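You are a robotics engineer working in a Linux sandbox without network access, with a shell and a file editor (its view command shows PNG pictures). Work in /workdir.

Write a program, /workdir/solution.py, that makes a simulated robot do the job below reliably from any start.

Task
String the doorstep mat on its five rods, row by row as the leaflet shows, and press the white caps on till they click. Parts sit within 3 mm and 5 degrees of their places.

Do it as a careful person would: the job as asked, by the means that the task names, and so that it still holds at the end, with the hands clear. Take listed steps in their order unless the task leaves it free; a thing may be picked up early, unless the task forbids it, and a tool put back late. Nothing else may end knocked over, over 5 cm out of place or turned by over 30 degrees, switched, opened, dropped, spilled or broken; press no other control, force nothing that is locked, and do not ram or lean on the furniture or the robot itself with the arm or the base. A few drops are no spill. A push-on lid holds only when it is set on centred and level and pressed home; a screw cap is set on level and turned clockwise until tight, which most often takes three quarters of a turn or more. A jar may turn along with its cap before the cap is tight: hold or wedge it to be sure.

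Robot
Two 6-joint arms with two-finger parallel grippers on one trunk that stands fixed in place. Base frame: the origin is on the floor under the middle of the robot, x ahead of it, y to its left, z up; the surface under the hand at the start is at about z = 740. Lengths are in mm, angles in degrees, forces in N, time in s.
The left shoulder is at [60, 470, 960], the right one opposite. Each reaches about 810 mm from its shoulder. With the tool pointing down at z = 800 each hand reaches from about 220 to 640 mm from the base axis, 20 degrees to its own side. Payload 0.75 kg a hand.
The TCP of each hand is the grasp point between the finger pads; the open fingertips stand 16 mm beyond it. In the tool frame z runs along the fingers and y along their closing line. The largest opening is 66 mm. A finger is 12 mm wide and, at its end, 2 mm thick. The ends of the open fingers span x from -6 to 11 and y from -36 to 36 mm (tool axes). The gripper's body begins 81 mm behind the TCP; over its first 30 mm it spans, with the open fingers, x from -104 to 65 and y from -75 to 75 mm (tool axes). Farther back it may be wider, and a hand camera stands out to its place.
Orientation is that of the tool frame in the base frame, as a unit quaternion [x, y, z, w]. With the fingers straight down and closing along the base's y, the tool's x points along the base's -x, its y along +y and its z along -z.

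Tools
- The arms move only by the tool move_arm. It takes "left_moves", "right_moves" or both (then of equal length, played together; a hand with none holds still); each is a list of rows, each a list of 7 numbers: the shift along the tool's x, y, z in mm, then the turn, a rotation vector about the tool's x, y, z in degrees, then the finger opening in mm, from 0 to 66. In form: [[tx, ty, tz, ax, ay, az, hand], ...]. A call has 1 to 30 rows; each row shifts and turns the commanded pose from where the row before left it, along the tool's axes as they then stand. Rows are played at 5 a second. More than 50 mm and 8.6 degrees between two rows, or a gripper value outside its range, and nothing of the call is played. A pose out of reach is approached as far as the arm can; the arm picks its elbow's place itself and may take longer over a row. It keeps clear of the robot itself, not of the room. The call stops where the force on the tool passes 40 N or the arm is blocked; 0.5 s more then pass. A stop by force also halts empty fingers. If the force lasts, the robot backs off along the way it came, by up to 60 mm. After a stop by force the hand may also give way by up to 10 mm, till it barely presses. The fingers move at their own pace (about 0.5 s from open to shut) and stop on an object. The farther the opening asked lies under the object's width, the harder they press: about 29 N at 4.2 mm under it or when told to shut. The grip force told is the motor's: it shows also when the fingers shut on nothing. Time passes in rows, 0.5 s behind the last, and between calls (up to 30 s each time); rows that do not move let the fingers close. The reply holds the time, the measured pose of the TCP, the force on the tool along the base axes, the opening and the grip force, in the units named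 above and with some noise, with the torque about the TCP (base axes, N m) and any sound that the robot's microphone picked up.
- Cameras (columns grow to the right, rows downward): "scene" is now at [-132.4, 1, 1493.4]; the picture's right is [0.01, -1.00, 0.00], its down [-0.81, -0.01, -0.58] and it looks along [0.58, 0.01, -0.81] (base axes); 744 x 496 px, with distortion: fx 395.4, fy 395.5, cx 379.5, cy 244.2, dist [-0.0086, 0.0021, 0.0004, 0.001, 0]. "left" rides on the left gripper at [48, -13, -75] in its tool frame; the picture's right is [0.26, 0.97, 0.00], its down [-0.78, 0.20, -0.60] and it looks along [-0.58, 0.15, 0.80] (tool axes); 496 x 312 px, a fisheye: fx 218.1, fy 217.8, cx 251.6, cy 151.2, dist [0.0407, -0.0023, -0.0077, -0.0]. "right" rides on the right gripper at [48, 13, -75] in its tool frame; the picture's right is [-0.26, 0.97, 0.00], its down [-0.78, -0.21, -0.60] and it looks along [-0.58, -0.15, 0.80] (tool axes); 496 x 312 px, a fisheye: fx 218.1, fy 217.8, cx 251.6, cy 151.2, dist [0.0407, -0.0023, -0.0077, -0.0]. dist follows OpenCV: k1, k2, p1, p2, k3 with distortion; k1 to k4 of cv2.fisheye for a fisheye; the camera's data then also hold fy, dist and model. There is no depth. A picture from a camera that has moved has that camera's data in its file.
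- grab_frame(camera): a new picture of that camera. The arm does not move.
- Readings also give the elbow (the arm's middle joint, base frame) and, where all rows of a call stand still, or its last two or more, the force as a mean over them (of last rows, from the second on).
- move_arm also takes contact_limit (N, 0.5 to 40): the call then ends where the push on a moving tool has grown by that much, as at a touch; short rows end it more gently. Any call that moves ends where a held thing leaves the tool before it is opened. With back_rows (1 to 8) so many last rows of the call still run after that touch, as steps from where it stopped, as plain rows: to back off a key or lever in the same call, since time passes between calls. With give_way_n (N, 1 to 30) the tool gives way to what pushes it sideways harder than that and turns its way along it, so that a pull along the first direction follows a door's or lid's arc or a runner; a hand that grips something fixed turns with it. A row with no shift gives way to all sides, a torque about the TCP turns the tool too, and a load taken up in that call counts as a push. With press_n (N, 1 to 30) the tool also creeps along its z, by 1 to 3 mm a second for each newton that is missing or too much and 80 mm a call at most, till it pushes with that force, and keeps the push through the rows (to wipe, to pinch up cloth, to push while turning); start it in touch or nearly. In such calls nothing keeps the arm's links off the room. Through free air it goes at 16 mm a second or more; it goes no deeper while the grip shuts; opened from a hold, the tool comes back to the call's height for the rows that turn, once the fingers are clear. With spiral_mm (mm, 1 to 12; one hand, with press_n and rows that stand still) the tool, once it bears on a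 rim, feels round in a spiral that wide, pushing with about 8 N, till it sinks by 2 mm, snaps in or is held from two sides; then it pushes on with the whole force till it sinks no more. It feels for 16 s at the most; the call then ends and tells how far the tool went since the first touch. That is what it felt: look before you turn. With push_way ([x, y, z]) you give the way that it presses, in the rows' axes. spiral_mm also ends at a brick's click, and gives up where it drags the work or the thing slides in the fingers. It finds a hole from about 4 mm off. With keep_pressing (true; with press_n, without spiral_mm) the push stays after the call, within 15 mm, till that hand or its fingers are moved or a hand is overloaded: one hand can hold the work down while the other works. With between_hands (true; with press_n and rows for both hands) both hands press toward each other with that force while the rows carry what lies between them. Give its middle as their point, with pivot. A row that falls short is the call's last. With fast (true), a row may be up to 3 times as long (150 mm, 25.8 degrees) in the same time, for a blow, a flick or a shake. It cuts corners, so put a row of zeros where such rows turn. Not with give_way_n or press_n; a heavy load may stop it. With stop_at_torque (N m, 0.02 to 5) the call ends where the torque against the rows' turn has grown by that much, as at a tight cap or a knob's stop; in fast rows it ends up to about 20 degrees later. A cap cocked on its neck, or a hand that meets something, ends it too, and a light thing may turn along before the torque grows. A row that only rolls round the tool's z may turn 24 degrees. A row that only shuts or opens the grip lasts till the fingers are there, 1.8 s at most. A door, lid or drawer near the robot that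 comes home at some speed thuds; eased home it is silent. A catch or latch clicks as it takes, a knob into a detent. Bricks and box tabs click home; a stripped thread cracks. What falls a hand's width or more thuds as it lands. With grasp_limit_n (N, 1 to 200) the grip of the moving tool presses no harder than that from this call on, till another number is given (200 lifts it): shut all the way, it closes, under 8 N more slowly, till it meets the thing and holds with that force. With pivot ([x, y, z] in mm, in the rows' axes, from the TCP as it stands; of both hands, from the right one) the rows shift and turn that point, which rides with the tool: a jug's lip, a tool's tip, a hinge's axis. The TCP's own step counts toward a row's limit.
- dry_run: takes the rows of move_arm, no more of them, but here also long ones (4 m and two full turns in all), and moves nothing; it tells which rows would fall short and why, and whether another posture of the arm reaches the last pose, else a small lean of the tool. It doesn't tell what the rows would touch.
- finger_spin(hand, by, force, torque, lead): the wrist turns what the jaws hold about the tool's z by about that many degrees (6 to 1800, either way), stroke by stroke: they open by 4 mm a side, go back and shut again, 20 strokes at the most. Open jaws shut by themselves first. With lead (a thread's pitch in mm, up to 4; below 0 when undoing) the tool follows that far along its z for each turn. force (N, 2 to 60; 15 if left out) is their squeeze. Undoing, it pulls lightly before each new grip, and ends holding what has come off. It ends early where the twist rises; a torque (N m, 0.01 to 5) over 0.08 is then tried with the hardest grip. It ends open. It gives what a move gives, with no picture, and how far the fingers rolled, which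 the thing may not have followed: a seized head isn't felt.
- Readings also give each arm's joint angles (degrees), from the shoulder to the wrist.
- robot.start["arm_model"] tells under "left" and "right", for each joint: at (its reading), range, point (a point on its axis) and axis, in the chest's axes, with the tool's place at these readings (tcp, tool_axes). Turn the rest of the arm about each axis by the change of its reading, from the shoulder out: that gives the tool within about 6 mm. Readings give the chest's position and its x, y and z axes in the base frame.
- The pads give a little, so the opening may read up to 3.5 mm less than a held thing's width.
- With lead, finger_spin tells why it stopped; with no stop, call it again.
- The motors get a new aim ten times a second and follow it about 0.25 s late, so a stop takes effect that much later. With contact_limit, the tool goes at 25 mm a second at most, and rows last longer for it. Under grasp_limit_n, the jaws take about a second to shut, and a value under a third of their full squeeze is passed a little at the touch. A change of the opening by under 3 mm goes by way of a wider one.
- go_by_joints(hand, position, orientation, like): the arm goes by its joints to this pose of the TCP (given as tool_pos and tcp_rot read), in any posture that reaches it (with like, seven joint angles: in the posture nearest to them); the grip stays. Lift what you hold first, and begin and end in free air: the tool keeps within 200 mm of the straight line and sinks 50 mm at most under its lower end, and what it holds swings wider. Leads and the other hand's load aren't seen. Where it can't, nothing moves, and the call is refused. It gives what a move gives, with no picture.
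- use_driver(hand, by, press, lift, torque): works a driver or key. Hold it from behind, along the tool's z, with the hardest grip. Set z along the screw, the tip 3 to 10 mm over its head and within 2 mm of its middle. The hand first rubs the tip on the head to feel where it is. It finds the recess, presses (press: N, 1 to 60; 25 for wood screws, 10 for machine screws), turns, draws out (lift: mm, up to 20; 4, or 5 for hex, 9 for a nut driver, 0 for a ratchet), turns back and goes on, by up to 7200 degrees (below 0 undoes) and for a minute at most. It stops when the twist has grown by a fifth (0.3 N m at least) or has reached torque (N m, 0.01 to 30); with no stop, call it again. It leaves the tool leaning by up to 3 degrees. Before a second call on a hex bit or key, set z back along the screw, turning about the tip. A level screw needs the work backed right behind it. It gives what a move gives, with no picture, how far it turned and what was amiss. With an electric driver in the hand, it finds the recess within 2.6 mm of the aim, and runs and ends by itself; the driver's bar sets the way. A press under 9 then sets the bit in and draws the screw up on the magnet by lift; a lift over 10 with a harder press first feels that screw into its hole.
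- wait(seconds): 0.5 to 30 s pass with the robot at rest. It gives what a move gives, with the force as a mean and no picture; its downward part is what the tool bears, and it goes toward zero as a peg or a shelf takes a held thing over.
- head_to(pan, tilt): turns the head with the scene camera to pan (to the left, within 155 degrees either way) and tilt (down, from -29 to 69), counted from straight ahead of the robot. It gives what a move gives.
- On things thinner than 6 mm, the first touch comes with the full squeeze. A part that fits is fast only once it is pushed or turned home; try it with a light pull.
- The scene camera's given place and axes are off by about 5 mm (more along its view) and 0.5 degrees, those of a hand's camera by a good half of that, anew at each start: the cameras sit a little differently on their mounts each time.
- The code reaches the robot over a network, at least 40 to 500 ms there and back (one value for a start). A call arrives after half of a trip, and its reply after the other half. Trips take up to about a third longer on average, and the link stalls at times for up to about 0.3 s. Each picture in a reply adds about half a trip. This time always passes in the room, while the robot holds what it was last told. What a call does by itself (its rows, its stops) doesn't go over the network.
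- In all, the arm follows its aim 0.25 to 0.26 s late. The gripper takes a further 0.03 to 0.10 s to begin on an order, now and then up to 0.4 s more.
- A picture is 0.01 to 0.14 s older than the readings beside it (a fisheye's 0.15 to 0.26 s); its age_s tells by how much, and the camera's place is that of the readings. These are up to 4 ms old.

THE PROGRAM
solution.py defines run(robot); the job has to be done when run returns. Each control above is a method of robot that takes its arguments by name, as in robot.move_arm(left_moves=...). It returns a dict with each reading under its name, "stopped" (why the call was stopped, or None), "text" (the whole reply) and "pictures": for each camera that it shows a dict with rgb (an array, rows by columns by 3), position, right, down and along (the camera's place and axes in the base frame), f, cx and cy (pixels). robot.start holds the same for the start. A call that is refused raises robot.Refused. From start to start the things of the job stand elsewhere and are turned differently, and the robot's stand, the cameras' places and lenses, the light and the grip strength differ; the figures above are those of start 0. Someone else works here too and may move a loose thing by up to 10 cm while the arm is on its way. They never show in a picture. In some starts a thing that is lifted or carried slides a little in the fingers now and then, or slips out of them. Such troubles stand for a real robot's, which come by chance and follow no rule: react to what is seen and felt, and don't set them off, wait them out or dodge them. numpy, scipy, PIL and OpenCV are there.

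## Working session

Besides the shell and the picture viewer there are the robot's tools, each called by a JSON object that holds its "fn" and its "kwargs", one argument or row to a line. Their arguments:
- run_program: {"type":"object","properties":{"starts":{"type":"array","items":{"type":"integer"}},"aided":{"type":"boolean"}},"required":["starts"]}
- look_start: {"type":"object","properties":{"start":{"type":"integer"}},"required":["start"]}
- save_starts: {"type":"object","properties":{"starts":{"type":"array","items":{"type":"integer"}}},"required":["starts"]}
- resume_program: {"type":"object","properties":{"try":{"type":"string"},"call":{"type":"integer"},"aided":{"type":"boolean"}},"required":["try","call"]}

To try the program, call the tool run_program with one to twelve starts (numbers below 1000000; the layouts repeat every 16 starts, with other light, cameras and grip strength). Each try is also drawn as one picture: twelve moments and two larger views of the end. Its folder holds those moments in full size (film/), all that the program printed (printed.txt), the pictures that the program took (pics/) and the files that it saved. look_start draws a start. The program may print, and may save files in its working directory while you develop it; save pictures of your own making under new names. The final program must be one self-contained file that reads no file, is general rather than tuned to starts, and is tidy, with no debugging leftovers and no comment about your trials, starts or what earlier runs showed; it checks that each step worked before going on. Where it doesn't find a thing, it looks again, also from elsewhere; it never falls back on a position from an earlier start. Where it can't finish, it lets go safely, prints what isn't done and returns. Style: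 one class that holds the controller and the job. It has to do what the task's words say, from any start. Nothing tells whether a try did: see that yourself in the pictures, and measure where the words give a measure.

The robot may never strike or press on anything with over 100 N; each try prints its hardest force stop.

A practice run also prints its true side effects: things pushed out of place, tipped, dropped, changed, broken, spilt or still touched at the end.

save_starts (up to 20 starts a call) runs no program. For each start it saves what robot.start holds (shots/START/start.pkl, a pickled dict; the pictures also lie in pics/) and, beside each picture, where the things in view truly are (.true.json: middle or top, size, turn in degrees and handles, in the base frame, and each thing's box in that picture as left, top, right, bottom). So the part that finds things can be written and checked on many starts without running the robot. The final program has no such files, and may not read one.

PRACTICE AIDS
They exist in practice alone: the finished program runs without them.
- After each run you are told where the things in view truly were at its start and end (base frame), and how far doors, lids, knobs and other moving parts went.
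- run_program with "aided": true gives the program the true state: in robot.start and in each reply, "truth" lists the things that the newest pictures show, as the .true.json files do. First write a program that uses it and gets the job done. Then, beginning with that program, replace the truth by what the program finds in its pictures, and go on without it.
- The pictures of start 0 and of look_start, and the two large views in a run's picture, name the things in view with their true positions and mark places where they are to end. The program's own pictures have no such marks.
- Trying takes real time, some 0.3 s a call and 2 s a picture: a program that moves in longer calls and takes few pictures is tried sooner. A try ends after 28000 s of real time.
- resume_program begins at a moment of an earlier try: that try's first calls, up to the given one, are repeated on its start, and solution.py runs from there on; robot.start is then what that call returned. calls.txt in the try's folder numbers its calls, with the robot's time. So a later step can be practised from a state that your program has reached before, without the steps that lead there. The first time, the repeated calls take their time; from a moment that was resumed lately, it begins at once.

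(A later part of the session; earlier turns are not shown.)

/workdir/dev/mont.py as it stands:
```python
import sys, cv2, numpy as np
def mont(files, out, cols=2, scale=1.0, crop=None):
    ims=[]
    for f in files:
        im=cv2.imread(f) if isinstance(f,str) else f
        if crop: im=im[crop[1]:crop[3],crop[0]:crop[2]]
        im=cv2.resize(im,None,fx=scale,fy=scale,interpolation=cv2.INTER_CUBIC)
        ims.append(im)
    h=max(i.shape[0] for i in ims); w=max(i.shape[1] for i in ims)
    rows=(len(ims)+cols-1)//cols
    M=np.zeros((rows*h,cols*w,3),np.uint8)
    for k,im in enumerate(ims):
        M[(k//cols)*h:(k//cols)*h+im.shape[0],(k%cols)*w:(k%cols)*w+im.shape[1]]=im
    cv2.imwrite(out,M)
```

```bash
cd /workdir; ls; ls dev dev/src; cat dev/src/1_head.py dev/src/2_shapes.py
```

```text
dev
pics
runs
shots
solution.py
start0
view
dev:
base0.py
cal0.py
cal_009_start33.p
cal_009_start35.p
cal_009_start36.p
cal_009_start37.p
cal_009_start38.p
cal_009_start39.p
cal_009_start41.p
cal_009_start42.p
cal_009_start43.p
cal_009_start45.p
cal_009_start46.p
cal_009_start47.p
cam.py
design.py
exp1.py
exp2.py
exp3.py
fitmodel.py
fric.py
geo.py
geo2.py
kin.py
known0.py
lay.py
lib.py
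mini.py
mont.py
ortho.py
rec.py
show.py
src
t.py
tcal.py
tres.py
truepose.py

dev/src:
1_head.py
2_shapes.py
3_vision.py
4_find.py
"""Strings the doorstep mat on its five rods and presses the caps on.

Lengths are in mm, angles in degrees, poses are 4 x 4 matrices in the base frame.
"""
from itertools import product
from types import SimpleNamespace as Record

import cv2
import numpy as np
from numpy.linalg import inv, norm
from scipy import ndimage
from scipy.spatial import ConvexHull
from scipy.spatial.transform import Rotation

X, Y, Z = np.eye(3)


# ---------------------------------------------------------------- poses

def shift(x=0.0, y=0.0, z=0.0):
    pose = np.eye(4)
    pose[:3, 3] = x, y, z
    return pose


def turn(axis, angle):
    """A turn about the axis 'x', 'y' or 'z'."""
    i, j = {'x': (1, 2), 'y': (2, 0), 'z': (0, 1)}[axis]
    cos, sin = np.cos(np.radians(angle)), np.sin(np.radians(angle))
    pose = np.eye(4)
    pose[i, i], pose[i, j], pose[j, i], pose[j, j] = cos, -sin, sin, cos
    return pose


def nudge(pose, step):
    """The pose shifted by step[:3] and turned on the spot by the rotation vector step[3:]."""
    moved = shift(*(pose[:3, 3] + step[:3]))
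    moved[:3, :3] = cv2.Rodrigues(np.radians(step[3:]))[0] @ pose[:3, :3]
    return moved


def step_between(start, end):
    """The step for which nudge(start, step) is end."""
    spin = Rotation.from_matrix(end[:3, :3] @ start[:3, :3].T).as_rotvec(degrees=True)
    return np.r_[end[:3, 3] - start[:3, 3], spin]


def carry(pose, points):
    return points @ pose[:3, :3].T + pose[:3, 3]


def unit(vectors):
    return vectors / (norm(vectors, axis=-1, keepdims=True) + 1e-12)


def pointing(yaw, lean):
    """The tool pointing down, its tip swung by lean toward the heading yaw, its camera beneath."""
    return turn('z', yaw) @ turn('y', 180 - lean)


# ---------------------------------------------------------------- arms

JOINT_AXES = 'zyyzyz'
JOINT_PLACES = [shift(), shift(), shift(59.55, 0, 300), shift(z=300), shift(), shift(z=199.8)]
JOINT_RANGE = np.array([[-120, -85, 20, -165, 16, -168], [120, 66, 165, 165, 112, 168]])

# What sets an arm's true pose apart from its readings, and how large that usually is: the
# joints' zeros, their sag, the stand of the shoulder and the seat of the hand's camera.
ZERO, SAG, STAND, SEAT = (slice(i, i + 6) for i in (0, 6, 12, 18))
ARM_SPREAD = np.array([2, 1, 1, 4, 4, 4] + [0.01, 0.5, 0.5, 1, 1, 0.01]
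                      + [8, 8, 6, 0.8, 0.8, 0.01] + [3, 3, 4, 0.4, 0.4, 0.4])
HEAD_SPREAD = np.array([8, 8, 8, 0.7, 0.7, 0.7])
NO_ERROR = np.zeros(len(ARM_SPREAD))


def chain(base, joints):
    """The frames behind the six joints; the last is the tool's."""
    frames = []
    for place, axis, angle in zip(JOINT_PLACES, JOINT_AXES, joints):
        base = base @ place @ turn(axis, angle)
        frames.append(base)
    return np.array(frames)


def jacobian(frames, point):
    """The step of a point on the hand for one degree of each joint."""
    axes = frames[range(6), :3, ['xyz'.index(axis) for axis in JOINT_AXES]]
    return np.vstack([np.radians(np.cross(axes, point - frames[:, :3, 3])).T, axes.T])


def joint_errors(joints, error):
    frames = chain(np.eye(4), joints)
    levers = -np.degrees(jacobian(frames, carry(frames[-1], -110 * Z))[2]) / 1000
    return error[ZERO] + error[SAG] * levers


def arm_frames(arm, joints, error):
    return chain(nudge(arm.shoulder, error[STAND]), joints + joint_errors(joints, error))


def solve_joints(arm, tool, error):
    """The joint readings at which the tool is at this pose, or as near it as the arm is long."""
    tool = inv(nudge(arm.shoulder, error[STAND])) @ tool
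    x, y, z = carry(tool, -JOINT_PLACES[5][:3, 3])
    upper, fore = norm(JOINT_PLACES[2][:3, 3]), JOINT_PLACES[3][2, 3]
    crook = np.arctan2(JOINT_PLACES[2][0, 3], JOINT_PLACES[2][2, 3])
    bend = np.arccos(np.clip((x * x + y * y + z * z - upper ** 2 - fore ** 2) / (2 * upper * fore), -1, 1))
    rise = np.arctan2(fore * np.sin(bend), upper + fore * np.cos(bend))
    joints = np.degrees([np.arctan2(y, x), np.arctan2(np.hypot(x, y), z) - rise - crook, bend + crook])
    wrist = (turn('z', joints[0]) @ turn('y', joints[1] + joints[2])).T @ tool
    joints = np.r_[joints, np.degrees([np.arctan2(wrist[1, 2], wrist[0, 2]),
                                       np.arccos(np.clip(wrist[2, 2], -1, 1)),
                                       np.arctan2(wrist[2, 1], -wrist[2, 0])])]
    return joints - joint_errors(joints - error[ZERO], error)


def reach(arm, tool):
    """The joint readings for this true pose of the tool, or None if it is out of range."""
    joints = solve_joints(arm, tool, arm.error)
    return joints if np.all((JOINT_RANGE[0] < joints) & (joints < JOINT_RANGE[1])) else None


def sharpen(arm, joints, tool):
    """Joint readings refined by the tool pose that was read with them."""
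    frames = chain(arm.shoulder, joints)
    weight = 1 / np.array([0.1, 0.1, 0.1, 0.06, 0.06, 0.06])
    slope = jacobian(frames, tool[:3, 3]) * weight[:, None]
    miss = step_between(frames[-1], tool) * weight
    return joints + np.linalg.solve(slope.T @ slope + np.eye(6) / 0.06 ** 2, slope.T @ miss)


# ---------------------------------------------------------------- shapes

def solid(corners):
    """A convex body: its corners and its bounding planes."""
    corners = np.array(corners, float)
    hull = ConvexHull(corners)
    return Record(corners=corners[hull.vertices], planes=np.unique(hull.equations.round(5), axis=0))


def box(xs, ys, zs):
    return list(product(xs, ys, zs))


def ring(length, width, radius, z):
    """A level rectangle with round corners, or a circle."""
    quarters = []
    for quarter, (x, y) in enumerate([(1, 1), (-1, 1), (-1, -1), (1, -1)]):
        angles = np.radians(90 * quarter + np.linspace(0, 90, 7))
        quarters.append(np.c_[x * (length / 2 - radius) + radius * np.cos(angles),
                              y * (width / 2 - radius) + radius * np.sin(angles), np.full(7, z)])
    return np.vstack(quarters)


def part_shape(colour, rings, holes):
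    """A part given by its rings from top to bottom, with holes along its x axis."""
    shape = solid(np.vstack(rings))
    shape.colour, shape.holes, shape.ends = colour, holes, (rings[0], rings[-1])
    shape.length, shape.width, shape.height = np.ptp(shape.corners, axis=0)
    shape.round = shape.length < 30
    return shape


def bar_shape(colour, length, height, holes):
    levels = [(height / 2, 22), (height / 2 - 2, 23.2), (2 - height / 2, 23.2), (-height / 2, 22)]
    return part_shape(colour, [ring(length, width, 6, z) for z, width in levels], holes)


ROD_PLACES = [160, 80, 0, -80, -160]
HOLE = 7.3
SHAPES = {
    'black link': bar_shape('black', 106, 30, [-40, 40]),
    'red link': bar_shape('red', 106, 30, [-40, 40]),
    'edge strip': bar_shape('green', 346, 22, ROD_PLACES),
    'spacer': part_shape('yellow', [ring(24, 24, 12, z) for z in (15, -15)], [0]),
    'cap': part_shape('white', [ring(2 * r, 2 * r, r, z) for z, r in [(9, 8.6), (5, 10), (-5, 10), (-9, 9)]], [0]),
}

# The jig's frame lies in the middle of the top of the mat edge that carries the rods, x along them.
BOARD_TOP, TABLE_TOP, JIG_TOP = 749.0, 740.0, 779.0
ROD_LENGTH, ROD_RADIUS = 155.0, 3.0
JIG = Record(rim=ring(346, 22, 6, 0))
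BOARD = np.array([[-463, -298], [463, 260]])
TABLE = np.array([[-600, -330], [600, 282]])
RAILS = solid(box((-189, 189), (-38, 38), (-30, -11)))
LEAFLET = solid(box((-212, 212), (-101, -367), [-30]) + box((-212, 212), [-234], [241]))


def inset(area, jig, points):
    """How far the points lie inside an area of the jig's frame."""
    local = carry(inv(jig), points)[..., :2]
    return np.minimum(local - area[0], area[1] - local).min(-1)


def ground_level(jig, points):
    return np.where(inset(BOARD, jig, points) > 0, BOARD_TOP, TABLE_TOP)


def rested(shape, pose, jig):
    """The pose raised or lowered till the part rests on what is under its middle."""
    return shift(z=ground_level(jig, pose[:3, 3]) - carry(pose, shape.corners)[:, 2].min()) @ pose


def fingers(opening):
    """The two fingers in the tool frame."""
    sections = [(17, (-6, 11), 3), (-30, (-22, 22), 23), (-58, (-32, 26), 28), (-80, (-32, 26), 28)]
    return [solid([corner for z, xs, thick in sections
                   for corner in box(xs, (side * opening / 2, side * (opening / 2 + thick)), [z])])
            for side in (1, -1)]


def screened(body, eye, points, margin):
    """Which points the body, grown by the margin, hides from the eye."""
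    outside = body.planes[:, :3] @ eye + body.planes[:, 3] - margin
    rate = (points - eye) @ body.planes[:, :3].T + 1e-9
    crossing = -outside / rate
    enters = np.where(rate < 0, crossing, 0).max(-1, initial=0)
    leaves = np.where(rate > 0, crossing, 1).min(-1, initial=1)
    return enters < leaves
```

```bash
cd /workdir; cat dev/src/3_vision.py dev/src/4_find.py
```

```text
# ---------------------------------------------------------------- cameras

def camera_pose(picture):
    pose = shift(*picture['position'])
    axes = np.transpose([picture['right'], picture['down'], picture['along']])
    pose[:3, :3] = Rotation.from_matrix(axes).as_matrix()
    return pose


def make_view(picture, owner):
    """A picture with what is needed to measure in it; its owner is an arm or the head."""
    view = Record(owner=owner, told=camera_pose(picture), rgb=np.asarray(picture['rgb']),
                  focal=np.array([picture['f'], picture.get('fy', picture['f'])]),
                  centre=np.array([picture['cx'], picture['cy']]),
                  lens=picture.get('dist', np.zeros(5)), fisheye=picture.get('model') == 'fisheye')
    view.smooth = cv2.GaussianBlur(view.rgb.astype(np.float32), (0, 0), 0.7)
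    view.linear = cv2.GaussianBlur((view.rgb.astype(np.float32) / 255) ** 2.2, (0, 0), 0.7)
    view.on_hand = owner.name != 'scene'
    if view.on_hand:
        view.joints = sharpen(owner, owner.joints, view.told @ inv(owner.mount))
        view.fingers = fingers(owner.width)
    place_view(view)
    return view


def true_camera(view, error):
    if not view.on_hand:
        return nudge(view.told, error)
    return arm_frames(view.owner, view.joints, error)[-1] @ nudge(view.owner.mount, error[SEAT])


def place_view(view):
    """Brings the view's pose up to date with what is known of its owner's errors."""
    view.pose = true_camera(view, view.owner.error)
    view.eye = view.pose[:3, 3]
    if view.on_hand:
        view.tool = arm_frames(view.owner, view.joints, view.owner.error)[-1]


def project(view, points):
    local = (points - view.eye) @ view.pose[:3, :3]
    k = view.lens
    if view.fisheye:
        angle = np.arctan2(norm(local[..., :2], axis=-1, keepdims=True), local[..., 2:])
        flat = unit(local[..., :2]) * angle * np.polyval([*k[3::-1], 1], np.minimum(angle ** 2, 2))
    else:
        flat = np.clip(local[..., :2] / np.maximum(local[..., 2:], 1), -2, 2)
        square = (flat ** 2).sum(-1, keepdims=True)
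        skew = np.array([k[3], k[2]])
        flat = flat * (np.polyval([k[4], k[1], k[0], 1], square) + 2 * (flat @ skew)[..., None]) + square * skew
    return flat * view.focal + view.centre


def visible(view, points, margin=1.0):
    """Which points lie in the picture and not behind the camera's own fingers."""
    pixels = project(view, points)
    size = np.array(view.rgb.shape[1::-1])
    seen = np.all((pixels > 3) & (pixels < size - 4), axis=-1)
    if view.on_hand:
        seen &= norm(pixels - view.centre, axis=-1) < 0.47 * size[0]
        to_tool = inv(view.tool)
        for finger in view.fingers:
            seen[seen] = ~screened(finger, carry(to_tool, view.eye), carry(to_tool, points[seen]), margin)
    return seen


def sample(image, pixels):
    """The image's values at a two-dimensional array of pixels."""
    return cv2.remap(image, pixels.astype(np.float32), None, cv2.INTER_LINEAR, borderMode=cv2.BORDER_REPLICATE)


# ---------------------------------------------------------------- measuring poses by their edges

def loop_samples(loop, eye, count):
    """Points on a closed line, evenly spread as seen from the eye, and the line's directions there."""
    legs = np.roll(loop, -1, axis=0) - loop
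    sights = unit(loop - eye)
    run = np.r_[0, np.cumsum(norm(np.roll(sights, -1, axis=0) - sights, axis=1))]
    at = np.interp((np.arange(count) + 0.5) * run[-1] / count, run, np.arange(len(run)))
    leg = at.astype(int)
    return loop[leg] + legs[leg] * (at - leg)[:, None], unit(legs[leg])


def model_edges(shape, eye):
    """Points and directions of the edges that a part or the jig shows to the eye, in its own frame."""
    if shape is JIG:
        edges = [loop_samples(JIG.rim, eye, 100)]
        for place, side in product(ROD_PLACES, (-1, 1)):
            if norm(eye - [place, 0, ROD_LENGTH]) < 250:
                flank = place * X + side * ROD_RADIUS * unit(np.cross(Z, eye - place * X))
                heights = np.arange(10, ROD_LENGTH - 14, 6)
                edges.append((flank + np.outer(heights, Z), np.tile(Z, (len(heights), 1))))
    else:
        ahead = unit(-eye)
        across = unit(np.cross(ahead, [0.3, 0.5, 0.8]))
        rays = (shape.corners - eye) @ np.transpose([across, np.cross(ahead, across), ahead])
        flat = 1000 * rays[:, :2] / np.maximum(rays[:, 2:], 1)
        outline = shape.corners[cv2.convexHull(flat.astype(np.float32), returnPoints=False)[:, 0]]
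        count = 24 + int(shape.length / 4)
        edges = [loop_samples(outline, eye, count)]
        for rim in shape.ends:
            level = rim[0, 2]
            if eye[2] / level > 1:
                edges.append(loop_samples(rim, eye, count))
                if shape.colour != 'white' or level < 0:
                    edges += [loop_samples(ring(HOLE, HOLE, HOLE / 2, level) + place * X, eye, 16)
                              for place in shape.holes]
    return (np.vstack(column) for column in zip(*edges))


def common_offsets(clearness, offsets, slope, radius):
    """Where each edge lies at the one shift of the whole model that brings the most of them onto edges."""
    ways = slope @ np.linalg.eigh(slope.T @ slope)[1][:, 1:] / np.median(norm(slope, axis=1))
    shifts = np.array(list(product(np.arange(-radius, radius + 1), repeat=2)))
    tried = shifts @ ways.T
    columns = np.clip(np.rint((tried - offsets[0]) * 2).astype(int), 0, len(offsets) - 1)
    scores = clearness[np.arange(len(slope)), columns].sum(1)
    return tried[np.argmax(scores * (1 - 0.1 * (norm(shifts, axis=1) / radius) ** 2))]


def match_edges(view, shape, pose, radius):
    """Seeks each of the model's edges within so many pixels.

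    Gives the normal equations for the step that brings the pose onto the edges found, and a
    score from 0 to 1 for how well the pose fits as it is.
    """
    points, directions = model_edges(shape, carry(inv(pose), view.eye))
    points, directions = carry(pose, points), directions @ pose[:3, :3].T
    seen = visible(view, points)
    if seen.sum() < 16:
        return Record(matrix=np.zeros((6, 6)), vector=np.zeros(6), score=0.0)
    points, directions = points[seen], directions[seen]
    pixels = project(view, points)
    motion = (project(view, points[:, None] + 0.1 * np.eye(3)) - pixels[:, None]) / 0.1
    along = unit(np.einsum('ni,nij->nj', directions, motion))
    normal = along @ [[0, 1], [-1, 0]]
    slope = np.einsum('nij,nj->ni', motion, normal)

    offsets = np.arange(-radius - 2, radius + 2.1, 0.5)
    grid = pixels[:, None] + offsets[:, None] * normal[:, None]
    profile = sum(sample(view.linear, grid + side * along[:, None]) for side in (-1, 0, 1)) / 3
    level = (profile[:, 2:] + profile[:, :-2]).mean(2) / 4 + profile.mean((1, 2))[:, None] / 2
    contrast = norm(profile[:, 2:] - profile[:, :-2], axis=2) / (level + 0.01)
    before, middle, after, offsets = contrast[:, :-2], contrast[:, 1:-1], contrast[:, 2:], offsets[2:-2]
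    agreed = np.zeros(len(points))
    if radius > 3:
        agreed = common_offsets(middle / (middle + 0.5), offsets, slope, radius)
    window = 1.5 + radius / 4
    peaks = middle * ((middle >= before) & (middle > after))
    choice = np.argmax(np.sqrt(peaks) * np.exp(-((offsets - agreed[:, None]) / window) ** 2), axis=1)
    best = np.arange(len(points)), choice
    vertex = (after - before)[best] / np.maximum((2 * middle - before - after)[best], 1e-6)
    miss = offsets[choice] + 0.25 * np.clip(vertex, -1, 1)
    clear = peaks[best] ** 2 / (peaks[best] ** 2 + 0.15 ** 2)

    scatter = 0.4 ** 2 + (0.25 * norm(slope, axis=1)) ** 2
    trust = clear / (1 + (miss - agreed) ** 2 / (scatter + (window / 2.5) ** 2)) ** 2
    weight = trust * min(1, 2 * trust.mean()) ** 2 / (4 * scatter)
    rows = np.c_[slope, np.radians(np.cross(points - pose[:3, 3], slope))]
    return Record(matrix=rows.T @ (rows * weight[:, None]), vector=rows.T @ (weight * miss),
                  score=clear @ np.exp(-miss ** 2 / (4 * scatter)) / (len(miss) + 4), dbg=(points, pixels, normal, miss, trust, slope))


def firmness(spread, frame=np.eye(4)):
    """How firmly a pose is known (its inverse covariance), from its spread along a frame's axes."""
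    axes = np.kron(np.eye(2), frame[:3, :3])
    return axes @ np.diag(1 / np.square(spread)) @ axes.T


def fit_pose(views, shape, expected, firm, start=None, radii=(12, 8, 5, 4, 3, 2, 2, 2)):
    """Lets a pose settle on the edges in the views, held to the expected one as firmly as given."""
    pose = expected if start is None else start
    for radius in radii:
        matches = [match_edges(view, shape, pose, radius if view.on_hand else min(radius, 4)) for view in views]
        pull = sum(match.vector for match in matches) + firm @ step_between(pose, expected)
        pose = nudge(pose, np.linalg.solve(sum(match.matrix for match in matches) + firm, pull))
    return Record(pose=pose, scores=[match.score for match in matches])


def adjust(views, things, radii):
    """Fits the errors of arms and head and the poses of the things to all views at once."""
    owners = list({view.owner.name: view.owner for view in views}.values())
    ends = np.cumsum([len(owner.error) for owner in owners] + [6] * len(things))
    spans = np.split(np.arange(ends[-1]), ends[:-1])
    for radius in radii:
        matrix, vector = np.zeros((ends[-1], ends[-1])), np.zeros(ends[-1])
        for owner, span in zip(owners, spans):
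            matrix[span, span], vector[span] = 1 / owner.spread ** 2, -owner.error / owner.spread ** 2
            for view in [view for view in views if view.owner is owner]:
                effect = np.transpose([step_between(view.pose, true_camera(view, owner.error + 0.01 * change)) / 0.01
                                       for change in np.eye(len(span))])
                for thing, own in zip(things, spans[len(owners):]):
                    lever = thing.pose[:3, 3] - view.eye
                    if view.on_hand and norm(lever) > 420:
                        continue
                    match = match_edges(view, thing.shape, thing.pose, radius if view.on_hand else min(radius, 4))
                    swing = np.radians(np.cross(effect[3:].T, lever)).T
                    link = np.c_[-np.vstack([effect[:3] + swing, effect[3:]]), np.eye(6)]
                    both = np.r_[span, own]
                    matrix[np.ix_(both, both)] += link.T @ match.matrix @ link
                    vector[both] += link.T @ match.vector
        for thing, own in zip(things, spans[len(owners):]):
            matrix[np.ix_(own, own)] += thing.firm
            vector[own] += thing.firm @ step_between(thing.pose, thing.expected)
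        step = np.linalg.solve(matrix, vector)
        for owner, span in zip(owners, spans):
            owner.error = owner.error + step[span]
        for thing, own in zip(things, spans[len(owners):]):
            thing.pose = nudge(thing.pose, step[own])
        for view in views:
            place_view(view)


# ---------------------------------------------------------------- finding parts by their colours

CELL = 2.5
PLAN_LEVEL = 763.0


def ramp(values, zero, one):
    return np.clip((values - zero) / (one - zero), 0, 1)


def level_grid(xs, ys, z):
    return np.stack(np.meshgrid(xs, ys, [z]), axis=-1)[:, :, 0].astype(float)


def wood_tint(views, points):
    """The logarithm of the colour that a camera gives to these points of the wooden board."""
    colours = [sample(view.smooth, project(view, points))[visible(view, points, 5)] for view in views]
    logs = np.log(np.vstack(colours) + 4)
    return np.median(logs - logs.mean(1, keepdims=True), axis=0)


def colour_maps(image, tint, window):
    """How well each pixel fits each colour; dark and light are judged within a window."""
    red, green, blue = np.moveaxis(np.log(image + 4) - tint, -1, 0)
    light = (red + green + blue) / 3
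    light = light - cv2.medianBlur((light * 44).astype(np.uint8), window) / 44
    warm, lime = red - green, green - blue
    grey = ramp(lime, -0.08, -0.2) * ramp(warm, 0.1, 0) * ramp(warm, -0.45, -0.35)
    return {'red': ramp(warm - np.maximum(lime, 0) / 2, 0.25, 0.45),
            'yellow': ramp(lime, 0.12, 0.3) * ramp(abs(warm - lime / 10), 0.3, 0.2) * ramp(light + 2 * lime, 0, 0.3),
            'green': ramp(warm, -0.4, -0.5),
            'black': np.maximum(grey * ramp(light, -0.05, -0.3), ramp(light, -0.7, -1.2) * ramp(abs(warm), 0.45, 0.3)),
            'white': grey * ramp(light, 0, 0.2),
            'grey': grey}


def stencil(shape, yaw):
    """Weights that reward a part's colour on its footprint and punish it all around."""
    half = int((shape.length / 2 + 26) / CELL)
    cells = np.arange(-half, half + 1) * CELL
    local = carry(turn('z', -yaw), level_grid(cells, cells, 0))[..., :2]
    local[..., 0] = np.maximum(abs(local[..., 0]) - (shape.length - shape.width) / 2, 0)
    beyond = norm(local, axis=-1) - shape.width / 2
    inner, outer = ramp(beyond, 1, -5), ramp(abs(beyond - 16), 9, 3)
    return (inner / inner.sum() - outer / outer.sum()).astype(np.float32)


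def colour_peaks(plan, grid, shape, count):
    """The likeliest upright poses of a part in a plan view of its colour, with their scores."""
    yaws = [0] if shape.round else np.arange(0, 180, 1000 / shape.length)
    scores = np.array([cv2.filter2D(plan.astype(np.float32), -1, stencil(shape, yaw),
                                    borderType=cv2.BORDER_CONSTANT) for yaw in yaws])
    best = scores.max(0)
    peaks = np.argwhere((best == ndimage.maximum_filter(best, 9)) & (best > 0.2))
    peaks = sorted(map(tuple, peaks), key=lambda peak: -best[peak])[:count]
    return [(best[peak], shift(*grid[peak]) @ turn('z', yaws[scores[:, peak[0], peak[1]].argmax()]))
            for peak in peaks]


def find_jig(view):
    """The jig's pose: of the green bars in the view, the one with the leaflet standing behind it."""
    grid = level_grid(np.arange(300, 900, CELL), np.arange(-600, 600, CELL), JIG_TOP - 4)
    plan = colour_maps(sample(view.smooth, project(view, grid)), view.owner.tint, 41)['green']
    grey = colour_maps(view.smooth, view.owner.tint, 41)['grey'].astype(np.float32)
    paper = level_grid(np.arange(-200, 201, 10), [-108], -16)
    best = Record(score=0.3, pose=None)
    for score, pose in colour_peaks(plan * visible(view, grid), grid, SHAPES['edge strip'], 6):
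        pose = shift(z=4) @ pose
        on_paper, before_paper = (sample(grey, project(view, carry(pose, paper + ahead * Y))).mean() for ahead in (0, 45))
        if score * (on_paper - before_paper / 2) > best.score:
            best = Record(score=score * (on_paper - before_paper / 2), pose=pose)
    return None if best.pose is None else fit_pose([view], JIG, best.pose, firmness([5, 5, 0.1, 0.1, 0.1, 3])).pose


def spine(part):
    """Points along the middle of a part."""
    half = (part.shape.length - part.shape.width) / 2
    return carry(part.pose, np.outer(np.linspace(-half, half, 1 + int(half / 4)), X))


def gap(part, other):
    """The clear distance between two parts, seen from above."""
    apart = norm(spine(part)[:, None, :2] - spine(other)[:, :2], axis=-1).min()
    return apart - (part.shape.width + other.shape.width) / 2


def heading(direction):
    return np.degrees(np.arctan2(direction[1], direction[0]))


def measure_loose(views, shape, near, jig):
    """The pose of a part on the table about where near is, however it stands, lies or leans."""
    place = shift(*near[:3, 3]) @ turn('z', heading(near[:3, 0]))
    depths = inset(BOARD, jig, carry(place, shape.corners))
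    on_edge = depths.min() < 6 and depths.max() > -6
    stances = [(0, 0)]
    if not shape.round:
        stances += [(0, 90)]
    elif len(views) > 1:
        stances += product(range(0, 360, 30), [35, 90] if on_edge else [90])
        stances += [(0, 180)] * (shape.colour == 'white')
    firm = firmness([8, 8, 3, 10, 10, 12] if on_edge else [8, 8, 0.7, 0.5, 0.5, 12])
    fits = []
    for yaw, roll in stances:
        expected = rested(shape, place @ turn('z', yaw) @ turn('x', roll), jig)
        fits.append(fit_pose(views, shape, expected, firm))
        fits[-1].merit = np.mean(fits[-1].scores) + 0.02 * (roll == 0)
        if roll == 0 and fits[-1].merit > 0.75:
            break
    return max(fits, key=lambda fit: fit.merit)


def find_parts(view, jig, kinds, mat_height):
    """The loose parts of these kinds that a view shows, the surest first; some may overlap."""
    corners = carry(jig, np.array(box(*TABLE.T, [0])))
    grid = level_grid(*(np.arange(corners[:, i].min() - 20, corners[:, i].max(), CELL) for i in (0, 1)), PLAN_LEVEL)
    plans = colour_maps(sample(view.smooth, project(view, grid)), view.owner.tint, 41)
    clear = visible(view, grid, 3) & (unit(view.eye - grid)[..., 2] > 0.5)
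    for body in (LEAFLET, solid(box((-176, 176), (-14, 14), (-16, mat_height + 2)))):
        clear &= ~screened(body, carry(inv(jig), view.eye), carry(inv(jig), grid), 2)
    found = []
    for kind in kinds:
        shape = SHAPES[kind]
        border = -10 if shape.colour in ('white', 'yellow') else 8
        for score, pose in colour_peaks(plans[shape.colour] * clear * (inset(TABLE, jig, grid) > border), grid, shape, 12):
            fit = measure_loose([view], shape, pose, jig)
            found.append(Record(kind=kind, shape=shape, pose=fit.pose, score=score * fit.scores[0] ** 2, dbg=(score, fit.scores[0])))
    return sorted(found, key=lambda part: -part.score)


def rough_errors(arm, views, parts):
    """The arm's errors, roughly: those that put the parts on their own colours in all its views."""
    free = np.r_[np.arange(6), 12, 13, 14]
    tests = []
    for view in views:
        maps = colour_maps(view.smooth, arm.tint, 99)
        for colour in ('red', 'yellow', 'green', 'black'):
            points = np.vstack([spine(part)[::3] for part in parts if part.shape.colour == colour] + [view.eye + Z])
            points = points[visible(view, points, 8) & (norm(points - view.eye, axis=1) < 450)]
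            if len(points):
                plan = maps[colour].astype(np.float32)
                plan = cv2.GaussianBlur(plan, (0, 0), 5) - cv2.GaussianBlur(plan, (0, 0), 20)
                pixels, motion = project(view, points), []
                for change in np.eye(len(arm.error))[free]:
                    moved = Record(**vars(view))
                    moved.pose = true_camera(view, arm.error + change)
                    moved.eye = moved.pose[:3, 3]
                    motion.append(project(moved, points) - pixels)
                tests.append((plan * (3 if colour == 'yellow' else 1), pixels, np.array(motion)))
    random = np.random.default_rng(0)
    guesses = random.normal(size=(20000, len(free))) * arm.spread[free]
    for _ in range(12):
        scores = sum(sample(plan, pixels + np.tensordot(guesses, motion, 1)).sum(1) for plan, pixels, motion in tests)
        scores -= 0.1 * ((guesses / arm.spread[free]) ** 2).sum(1)
        best = guesses[np.argsort(-scores)[:100]]
        guesses = random.choice(best, 3000) + random.multivariate_normal(np.zeros(len(free)), np.cov(best.T) / 2, 3000)
    error = arm.error.copy()
    error[free] += best.mean(0)
    return error
```

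```bash
cd /workdir; cat dev/lib.py dev/rec.py dev/mini.py dev/tcal.py; cat dev/exp3.py
```

```text
import glob,json,pickle,sys,os
for f in sorted(glob.glob('/workdir/dev/src/*.py')): exec(compile(open(f).read(),f,'exec'))
sys.path.insert(0,'/workdir/dev')
from mont import mont
np.set_printoptions(precision=2,suppress=True,linewidth=170)
SHORT={'black mat link':'black','red mat link':'red','round spacer':'spacer','long edge strip':'strip','rod cap':'cap'}
def shot_truth(s):
    seen={}
    for f in glob.glob('/workdir/shots/%d/pics/*.true.json'%s):
        d=json.load(open(f)); d=d if isinstance(d,list) else d.get('things',d)
        for t in d: seen[(t['name'],tuple(t['centre']))]=t
    return list(seen.values())
def load(run):
    """log of a run with the pictures put back"""
    d=glob.glob('/workdir/runs/%s'%run)[0]; L=pickle.load(open(d+'/log.pkl','rb'))
    files={c:sorted(glob.glob(d+'/pics/*_%s.png'%c),key=lambda f:int(os.path.basename(f).split('_')[0])) for c in ('scene','left','right')}
    for l in L:
        for c,p in l[2].get('pictures',{}).items():
            if files[c]:
                p['file']=files[c].pop(0)
                if 'rgb' not in p: p['rgb']=cv2.imread(p['file'])[...,::-1].copy()
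    return L
def truth_of(L):
    seen={}
    for l in L:
        for t in l[2].get('truth',[]): seen[(t['name'],tuple(np.round(np.array(t['centre'])/4)))]=t
    return list(seen.values())
D9=['009_start%d'%s for s in (33,35,36,37,38,39,41,42,43,45,46,47)]
KIND={'black mat link':'black link','red mat link':'red link','round spacer':'spacer','long edge strip':'edge strip','rod cap':'cap'}
def tool_of(r,n): T=shift(*r[n+'_tool_pos']); T[:3,:3]=Rotation.from_quat(r[n+'_tcp_rot']).as_matrix(); return T
def views_of(L):
    O={n:Record(name=n,side=g,shoulder=shift(60,470*g,960),signs=np.array([-g,1,1,-g,1,-g]),error=NO_ERROR,spread=ARM_SPREAD) for n,g in (('left',1),('right',-1))}
    for n,a in O.items(): a.mount=inv(tool_of(L[0][2],n))@camera_pose(L[0][2]['pictures'][n])
    arms=list(O.values()); O['scene']=Record(name='scene',error=np.zeros(6),spread=HEAD_SPREAD); V=[]
    for i,l in enumerate(L):
        r=l[2]
        if 'left_tool_pos' in r:
            for a in arms: a.joints=sharpen(a,np.delete(r[a.name+'_joint angles'],2)*a.signs,tool_of(r,a.name)); a.width=r[a.name+'_grip_width']
        if l[0]=='grab_frame': c=l[1]['camera']; V.append(make_view(r['pictures'][c],O[c])); V[-1].call=i
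    return O,V
def true_parts(L):
    P=[]
    for t in truth_of(L):
        if t['name'] in KIND:
            k=KIND[t['name']]; T=shift(*t['centre'])@turn('z',t['yaw'])@turn('x',90*(t['tilt']>60))
            P.append(Record(kind=k,shape=SHAPES[k],pose=T,tilt=t['tilt']))
    return P
def draw(v,things,s=2,crop=None):
    im=cv2.resize(v.rgb[...,::-1],None,fx=s,fy=s,interpolation=cv2.INTER_CUBIC)
    for t in things:
        p,_=model_edges(t.shape,carry(inv(t.pose),v.eye)); p=carry(t.pose,p); uv=(project(v,p[visible(v,p)])+.5)*s-.5
        for u in uv: cv2.circle(im,tuple(np.int32(u*16)),12,(255,255,0),-1,cv2.LINE_AA,4)
    if crop is not None: im=cv2.getRectSubPix(im,crop[1],tuple(map(float,(project(v,crop[0])*s).round())))
    return im[::-1,::-1].copy() if v.on_hand else im
def calibrated(r):
    L=load(r); O,V=views_of(L); A,jig,S,M=pickle.load(open('/workdir/dev/cal_%s.p'%r,'rb'))
    for n in O: O[n].error=A[n]['error']; O[n].tint=A[n]['tint']
    for v in V: place_view(v)
    return L,O,V,Record(kind='jig',shape=JIG,pose=jig),[Record(kind=k,shape=SHAPES[k],pose=p) for k,p in S],M

import pickle, time, traceback
NOTES=[]
def say(*a): NOTES.append(' '.join(np.array2string(v,precision=2,suppress_small=True,max_line_width=300) if isinstance(v,np.ndarray) else '%.2f'%v if isinstance(v,float) else str(v) for v in a))
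class Rec:
    def __init__(s,r): s.r=r; s.start=r.start; s.Refused=r.Refused; s.log=[('start',{},s.thin(r.start))]
    def thin(s,r):
        r=dict(r); r['pictures']={c:{k:v for k,v in p.items() if k!='rgb'} for c,p in r.get('pictures',{}).items()}; return r
    def __getattr__(s,n):
        def f(**k):
            r=getattr(s.r,n)(**k); s.log.append((n,k,s.thin(r))); return r
        return f
    def save(s): pickle.dump(s.log,open('log.pkl','wb')); open('log.txt','w').write('\n'.join(NOTES)+'\n')

def rows_between(arm, start, end):
    for count in range(1, 200):
        poses = [chain(arm.shoulder, joints)[-1] for joints in np.linspace(start, end, count + 1)]
        rows = np.array([step_between(np.eye(4), inv(a) @ b) for a, b in zip(poses, poses[1:])])
        if norm(rows[:, :3], axis=1).max() < 45 and norm(rows[:, 3:], axis=1).max() < 8:
            return [[*map(float, row), float(arm.opening)] for row in rows]
class Mini:
    def __init__(s,robot):
        s.robot=robot
        s.arms=[Record(name=n,side=g,shoulder=shift(60,470*g,960),signs=np.array([-g,1,1,-g,1,-g]),error=NO_ERROR,opening=66) for n,g in (('left',1),('right',-1))]
        s.note(robot.start)
        for a in s.arms: a.aim=a.joints.copy()
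    def note(s,r):
        s.last=r
        for a in s.arms:
            T=shift(*r[a.name+'_tool_pos']); T[:3,:3]=Rotation.from_quat(r[a.name+'_tcp_rot']).as_matrix()
            a.joints=sharpen(a,np.delete(r[a.name+'_joint angles'],2)*a.signs,T)
    def play(s,a,path,rest=0,**k):
        rows=[]
        for q in path: rows+=rows_between(a,a.aim,q); a.aim=np.array(q)
        rows+=[[0.]*6+[float(a.opening)]]*rest
        for i in range(0,len(rows),30):
            r=s.robot.move_arm(**{a.name+'_moves':rows[i:i+30]},**k); s.note(r)
            if r['stopped'] or 'approached' in r['text']: say('TROUBLE',r['text'][:300]); a.aim=a.joints.copy(); break
    def q(s,a,v): return solve_joints(a,shift(v[0],v[1]*a.side,v[2])@pointing(v[3]*a.side,v[4]),NO_ERROR)
from lib import *
import time
from multiprocessing import Pool
def align(P,T):
    A=[];B=[]
    for p in P:
        u=min([u for u in T if u.kind==p.kind],key=lambda u:norm(u.pose[:3,3]-p.pose[:3,3]))
        if norm(u.pose[:3,3]-p.pose[:3,3])<25: A.append(p.pose[:3,3]); B.append(u.pose[:3,3])
    A=np.array(A);B=np.array(B); R=Rotation.align_vectors(B-B.mean(0),A-A.mean(0))[0]; W=np.eye(4); W[:3,:3]=R.as_matrix(); W[:3,3]=B.mean(0)-R.apply(A.mean(0))
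    return W,norm(carry(W,A)-B,axis=1)
def one(r):
    L=load(r); O,V=views_of(L); v=V[0]; T=true_parts(L); t=time.time()
    v.owner.tint=wood_tint([v],level_grid(np.arange(320,640,10),np.arange(-300,300,10),BOARD_TOP))
    jig=find_jig(v); F=find_parts(v,jig,SHAPES,0); P=[]
    for f in F:
        if f.score>0.3 and all(gap(f,p)>-8 for p in P): P.append(f)
    W=[v]; ro={}
    for n in ('left','right'):
        a=O[n]; A=[u for u in V if u.owner is a][:18]; a.tint=wood_tint(A,carry(jig,level_grid(np.arange(-400,401,20),np.arange(60,240,20),-30)))
        a.error=ro[n]=rough_errors(a,A[:8],P); W+=A
        for u in A: place_view(u); u.p0=u.pose
    t1=time.time()
    S=[p for p in P if inset(BOARD,jig,spine(p)).min()>15]
    for p in S: p.expected=p.pose=rested(p.shape,shift(*p.pose[:3,3])@turn('z',np.degrees(np.arctan2(p.pose[1,0],p.pose[0,0]))),jig); p.firm=firmness([30,30,.05,.05,.05,30])
    J=Record(shape=JIG,pose=jig,expected=jig,firm=firmness([30,30,.3,.02,.02,30]))
    adjust(W,S+[J],[12,10,8,8,6,6,4,4,3,2,2,2])
    M,e=align(S,T); o='%s jig %s err %.2f/%.2f t %.0f %.0f'%(r[9:],(M@J.pose)[:3,3].round(1),e.mean(),e.max(),t1-t,time.time()-t1)
    for n in ('left','right'):
        A=[u for u in W if u.owner is O[n]]
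        sc=[[x for x in [match_edges(u,p.shape,p.pose,2).score for p in S if norm(p.pose[:3,3]-u.eye)<400] if x] for u in A]
        o+=' | %s sc %.2f %.0f %.1f: '%(n[0],np.concatenate(sc).mean(),max(norm(step_between(u.p0,u.pose)[:3]) for u in A),max(norm(step_between(u.p0,u.pose)[3:]) for u in A))+' '.join('%.1f'%x for x in O[n].error[[8,9,15,16,18,19,20,22]])
    pickle.dump(({n:vars(a) for n,a in O.items()},J.pose,[(p.kind,p.pose) for p in S],M),open('cal_%s.p'%r,'wb'))
    return o
for o in Pool(2).imap(one,D9): print(o)
VIEWS=[(350,300,980,-20,-20),(410,240,920,-50,-20),(370,360,880,-30,-10),(380,220,880,-30,-10),(280,130,930,20,0),(380,150,900,70,10),(400,300,900,40,-15),(430,130,930,-10,0),(390,110,880,-140,-20),(360,260,890,-90,10),(420,400,920,-90,30),(400,530,890,-130,0),(430,450,920,-160,15)]
RODS=[(420,150,970,-30,20),(480,110,990,-55,30),(556,180,990,-90,35),(520,40,990,-75,40)]
def run(robot):
    robot=Rec(robot); m=Mini(robot)
    try:
        for a in m.arms: m.play(a,[m.q(a,(250,520,1050,0,0))])
        robot.head_to(pan=0,tilt=50)
        tr=robot.grab_frame(camera='scene')['truth']
        for a in m.arms:
            for v in VIEWS+[(380,300,1000,-60,15)]+RODS:
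                q=m.q(a,v)
                if not np.all((JOINT_RANGE[0]<q)&(q<JOINT_RANGE[1])): say('skip',v,q); continue
                m.play(a,[q],rest=2); robot.grab_frame(camera=a.name)
            P=[t for t in tr if t['centre'][1]*a.side>40 and 'edge' not in t['name'] and 'board' not in t['name']]
            P.sort(key=lambda t:-t['tilt']-5*('cap' in t['name'] or 'spacer' in t['name'])-50*(t['centre'][0]>600 and abs(t['centre'][1])<150))
            for t in P[:3]:
                c=np.array(t['centre']); best=None
                back=c[0]>470 and -290<c[1]<(460 if any(u['centre'][1]>560 for u in tr) else 260)
                for yaw in range(-180,180,15):
                    T=shift(*c)@pointing(yaw,25)@shift(z=-90)
                    if back: T=shift(*c)@turn('z',yaw)@shift(-110,0,235)@pointing(0,0)
                    q=reach(a,T)
                    if q is not None and (best is None or abs(q[4]-70)+abs(q[5])/3<best[0]): best=(abs(q[4]-70)+abs(q[5])/3,q)
                if best is None: continue
                up=lambda q:q-[0,max(0,1010-chain(a.shoulder,q)[-1][2,3])/np.radians(norm(chain(a.shoulder,q)[-1][:2,3]-a.shoulder[:2,3])),0,0,0,0]
                m.play(a,[up(a.aim),up(best[1]),best[1]],rest=2); robot.grab_frame(camera=a.name)
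            m.play(a,[up(a.aim),m.q(a,(250,520,1050,0,0))])
    finally: robot.save()
```

```bash
cd /workdir/dev; cat lay.py; python lay.py; cat exp2.py | head -120; ls ../runs ../view; ls ../runs/006*
```

```text
import json,glob
for s in range(16):
    seen={}
    for f in glob.glob('shots/%d/pics/*.true.json'%s):
        d=json.load(open(f)); d=d if isinstance(d,list) else d.get('things',d)
        for t in d: seen[(t['name'],tuple(t.get('centre',t.get('top'))))]=t
    o=[]
    for (n,c),t in sorted(seen.items()):
        k={'black mat link':'B','red mat link':'R','round spacer':'S','long edge strip':'G','rod cap':'C','mat edge with rods':'J'}.get(n)
        if k: o.append('%s%d,%d%s%s'%(k,c[0],c[1],'/%d'%t['yaw'] if k in 'BRGJ' else '','t%d'%t['tilt'] if t['tilt'] else ''))
    print(s,' '.join(o))
0 
1 
2 
3 
4 
5 
6 
7 
8 
9 
10 
11 
12 
13 
14 
15 
def run(robot):
    robot=Rec(robot); m=Mini(robot)
    try:
        for a in m.arms: m.play(a,[m.q(a,(250,520,1050,0,0))])
        a=m.arms[0]
        for v in ((556,103,990,-90,35),(540,30,990,-90,42),(556,143,990,-30,25)):
          q=m.q(a,v); T=chain(a.shoulder,q)[-1]
          def err(dz=0): return step_between(shift(z=dz)@T,chain(a.shoulder,a.joints)[-1])
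          Q=lambda dz,b:solve_joints(a,nudge(shift(z=dz)@T,b),NO_ERROR)
          for mode in 'ABC':
            m.play(a,[m.q(a,(400,300,1020,0,20))]); b=np.array([0,0,-4.,0,0,0]); say(v,mode); o=[]
            for i in range(7):
                end=-10 if i==6 else 0
                top=Q(15,b)-[0,2.2,0,0,0,0]
                if mode=='A': m.play(a,[top]+[Q(z,b) for z in np.arange(15,end-.1,-1.25)])
                if mode=='B': m.play(a,[top,top+[0.7,0,-1.5,1.5,1.5,1.5],top]+[Q(z,b) for z in np.arange(15,end-.1,-1.25)])
                if mode=='C': m.play(a,[top,top+[0.7,0,-1.5,1.5,1.5,1.5],top]+[Q(z,b) for z in np.arange(15,end-.1,-2.5)])
                e=err(end); say('  ',e[[0,1,2,5]],(a.joints-a.aim)[1:3]); b-=e*(1 if i<2 else 0.5)
    finally: robot.save()
../runs:
002_start10
003_start0
004_start0
004_start16
004_start2
005_start0
006_start0
007_start0
008_start0
009_start33
009_start35
009_start36
009_start37
009_start38
009_start39
009_start41
009_start42
009_start43
009_start45
009_start46
009_start47

../view:
m0.png
m1.png
calls.txt
film
film.png
log.pkl
log.txt
pics
printed.txt
solution.py
```

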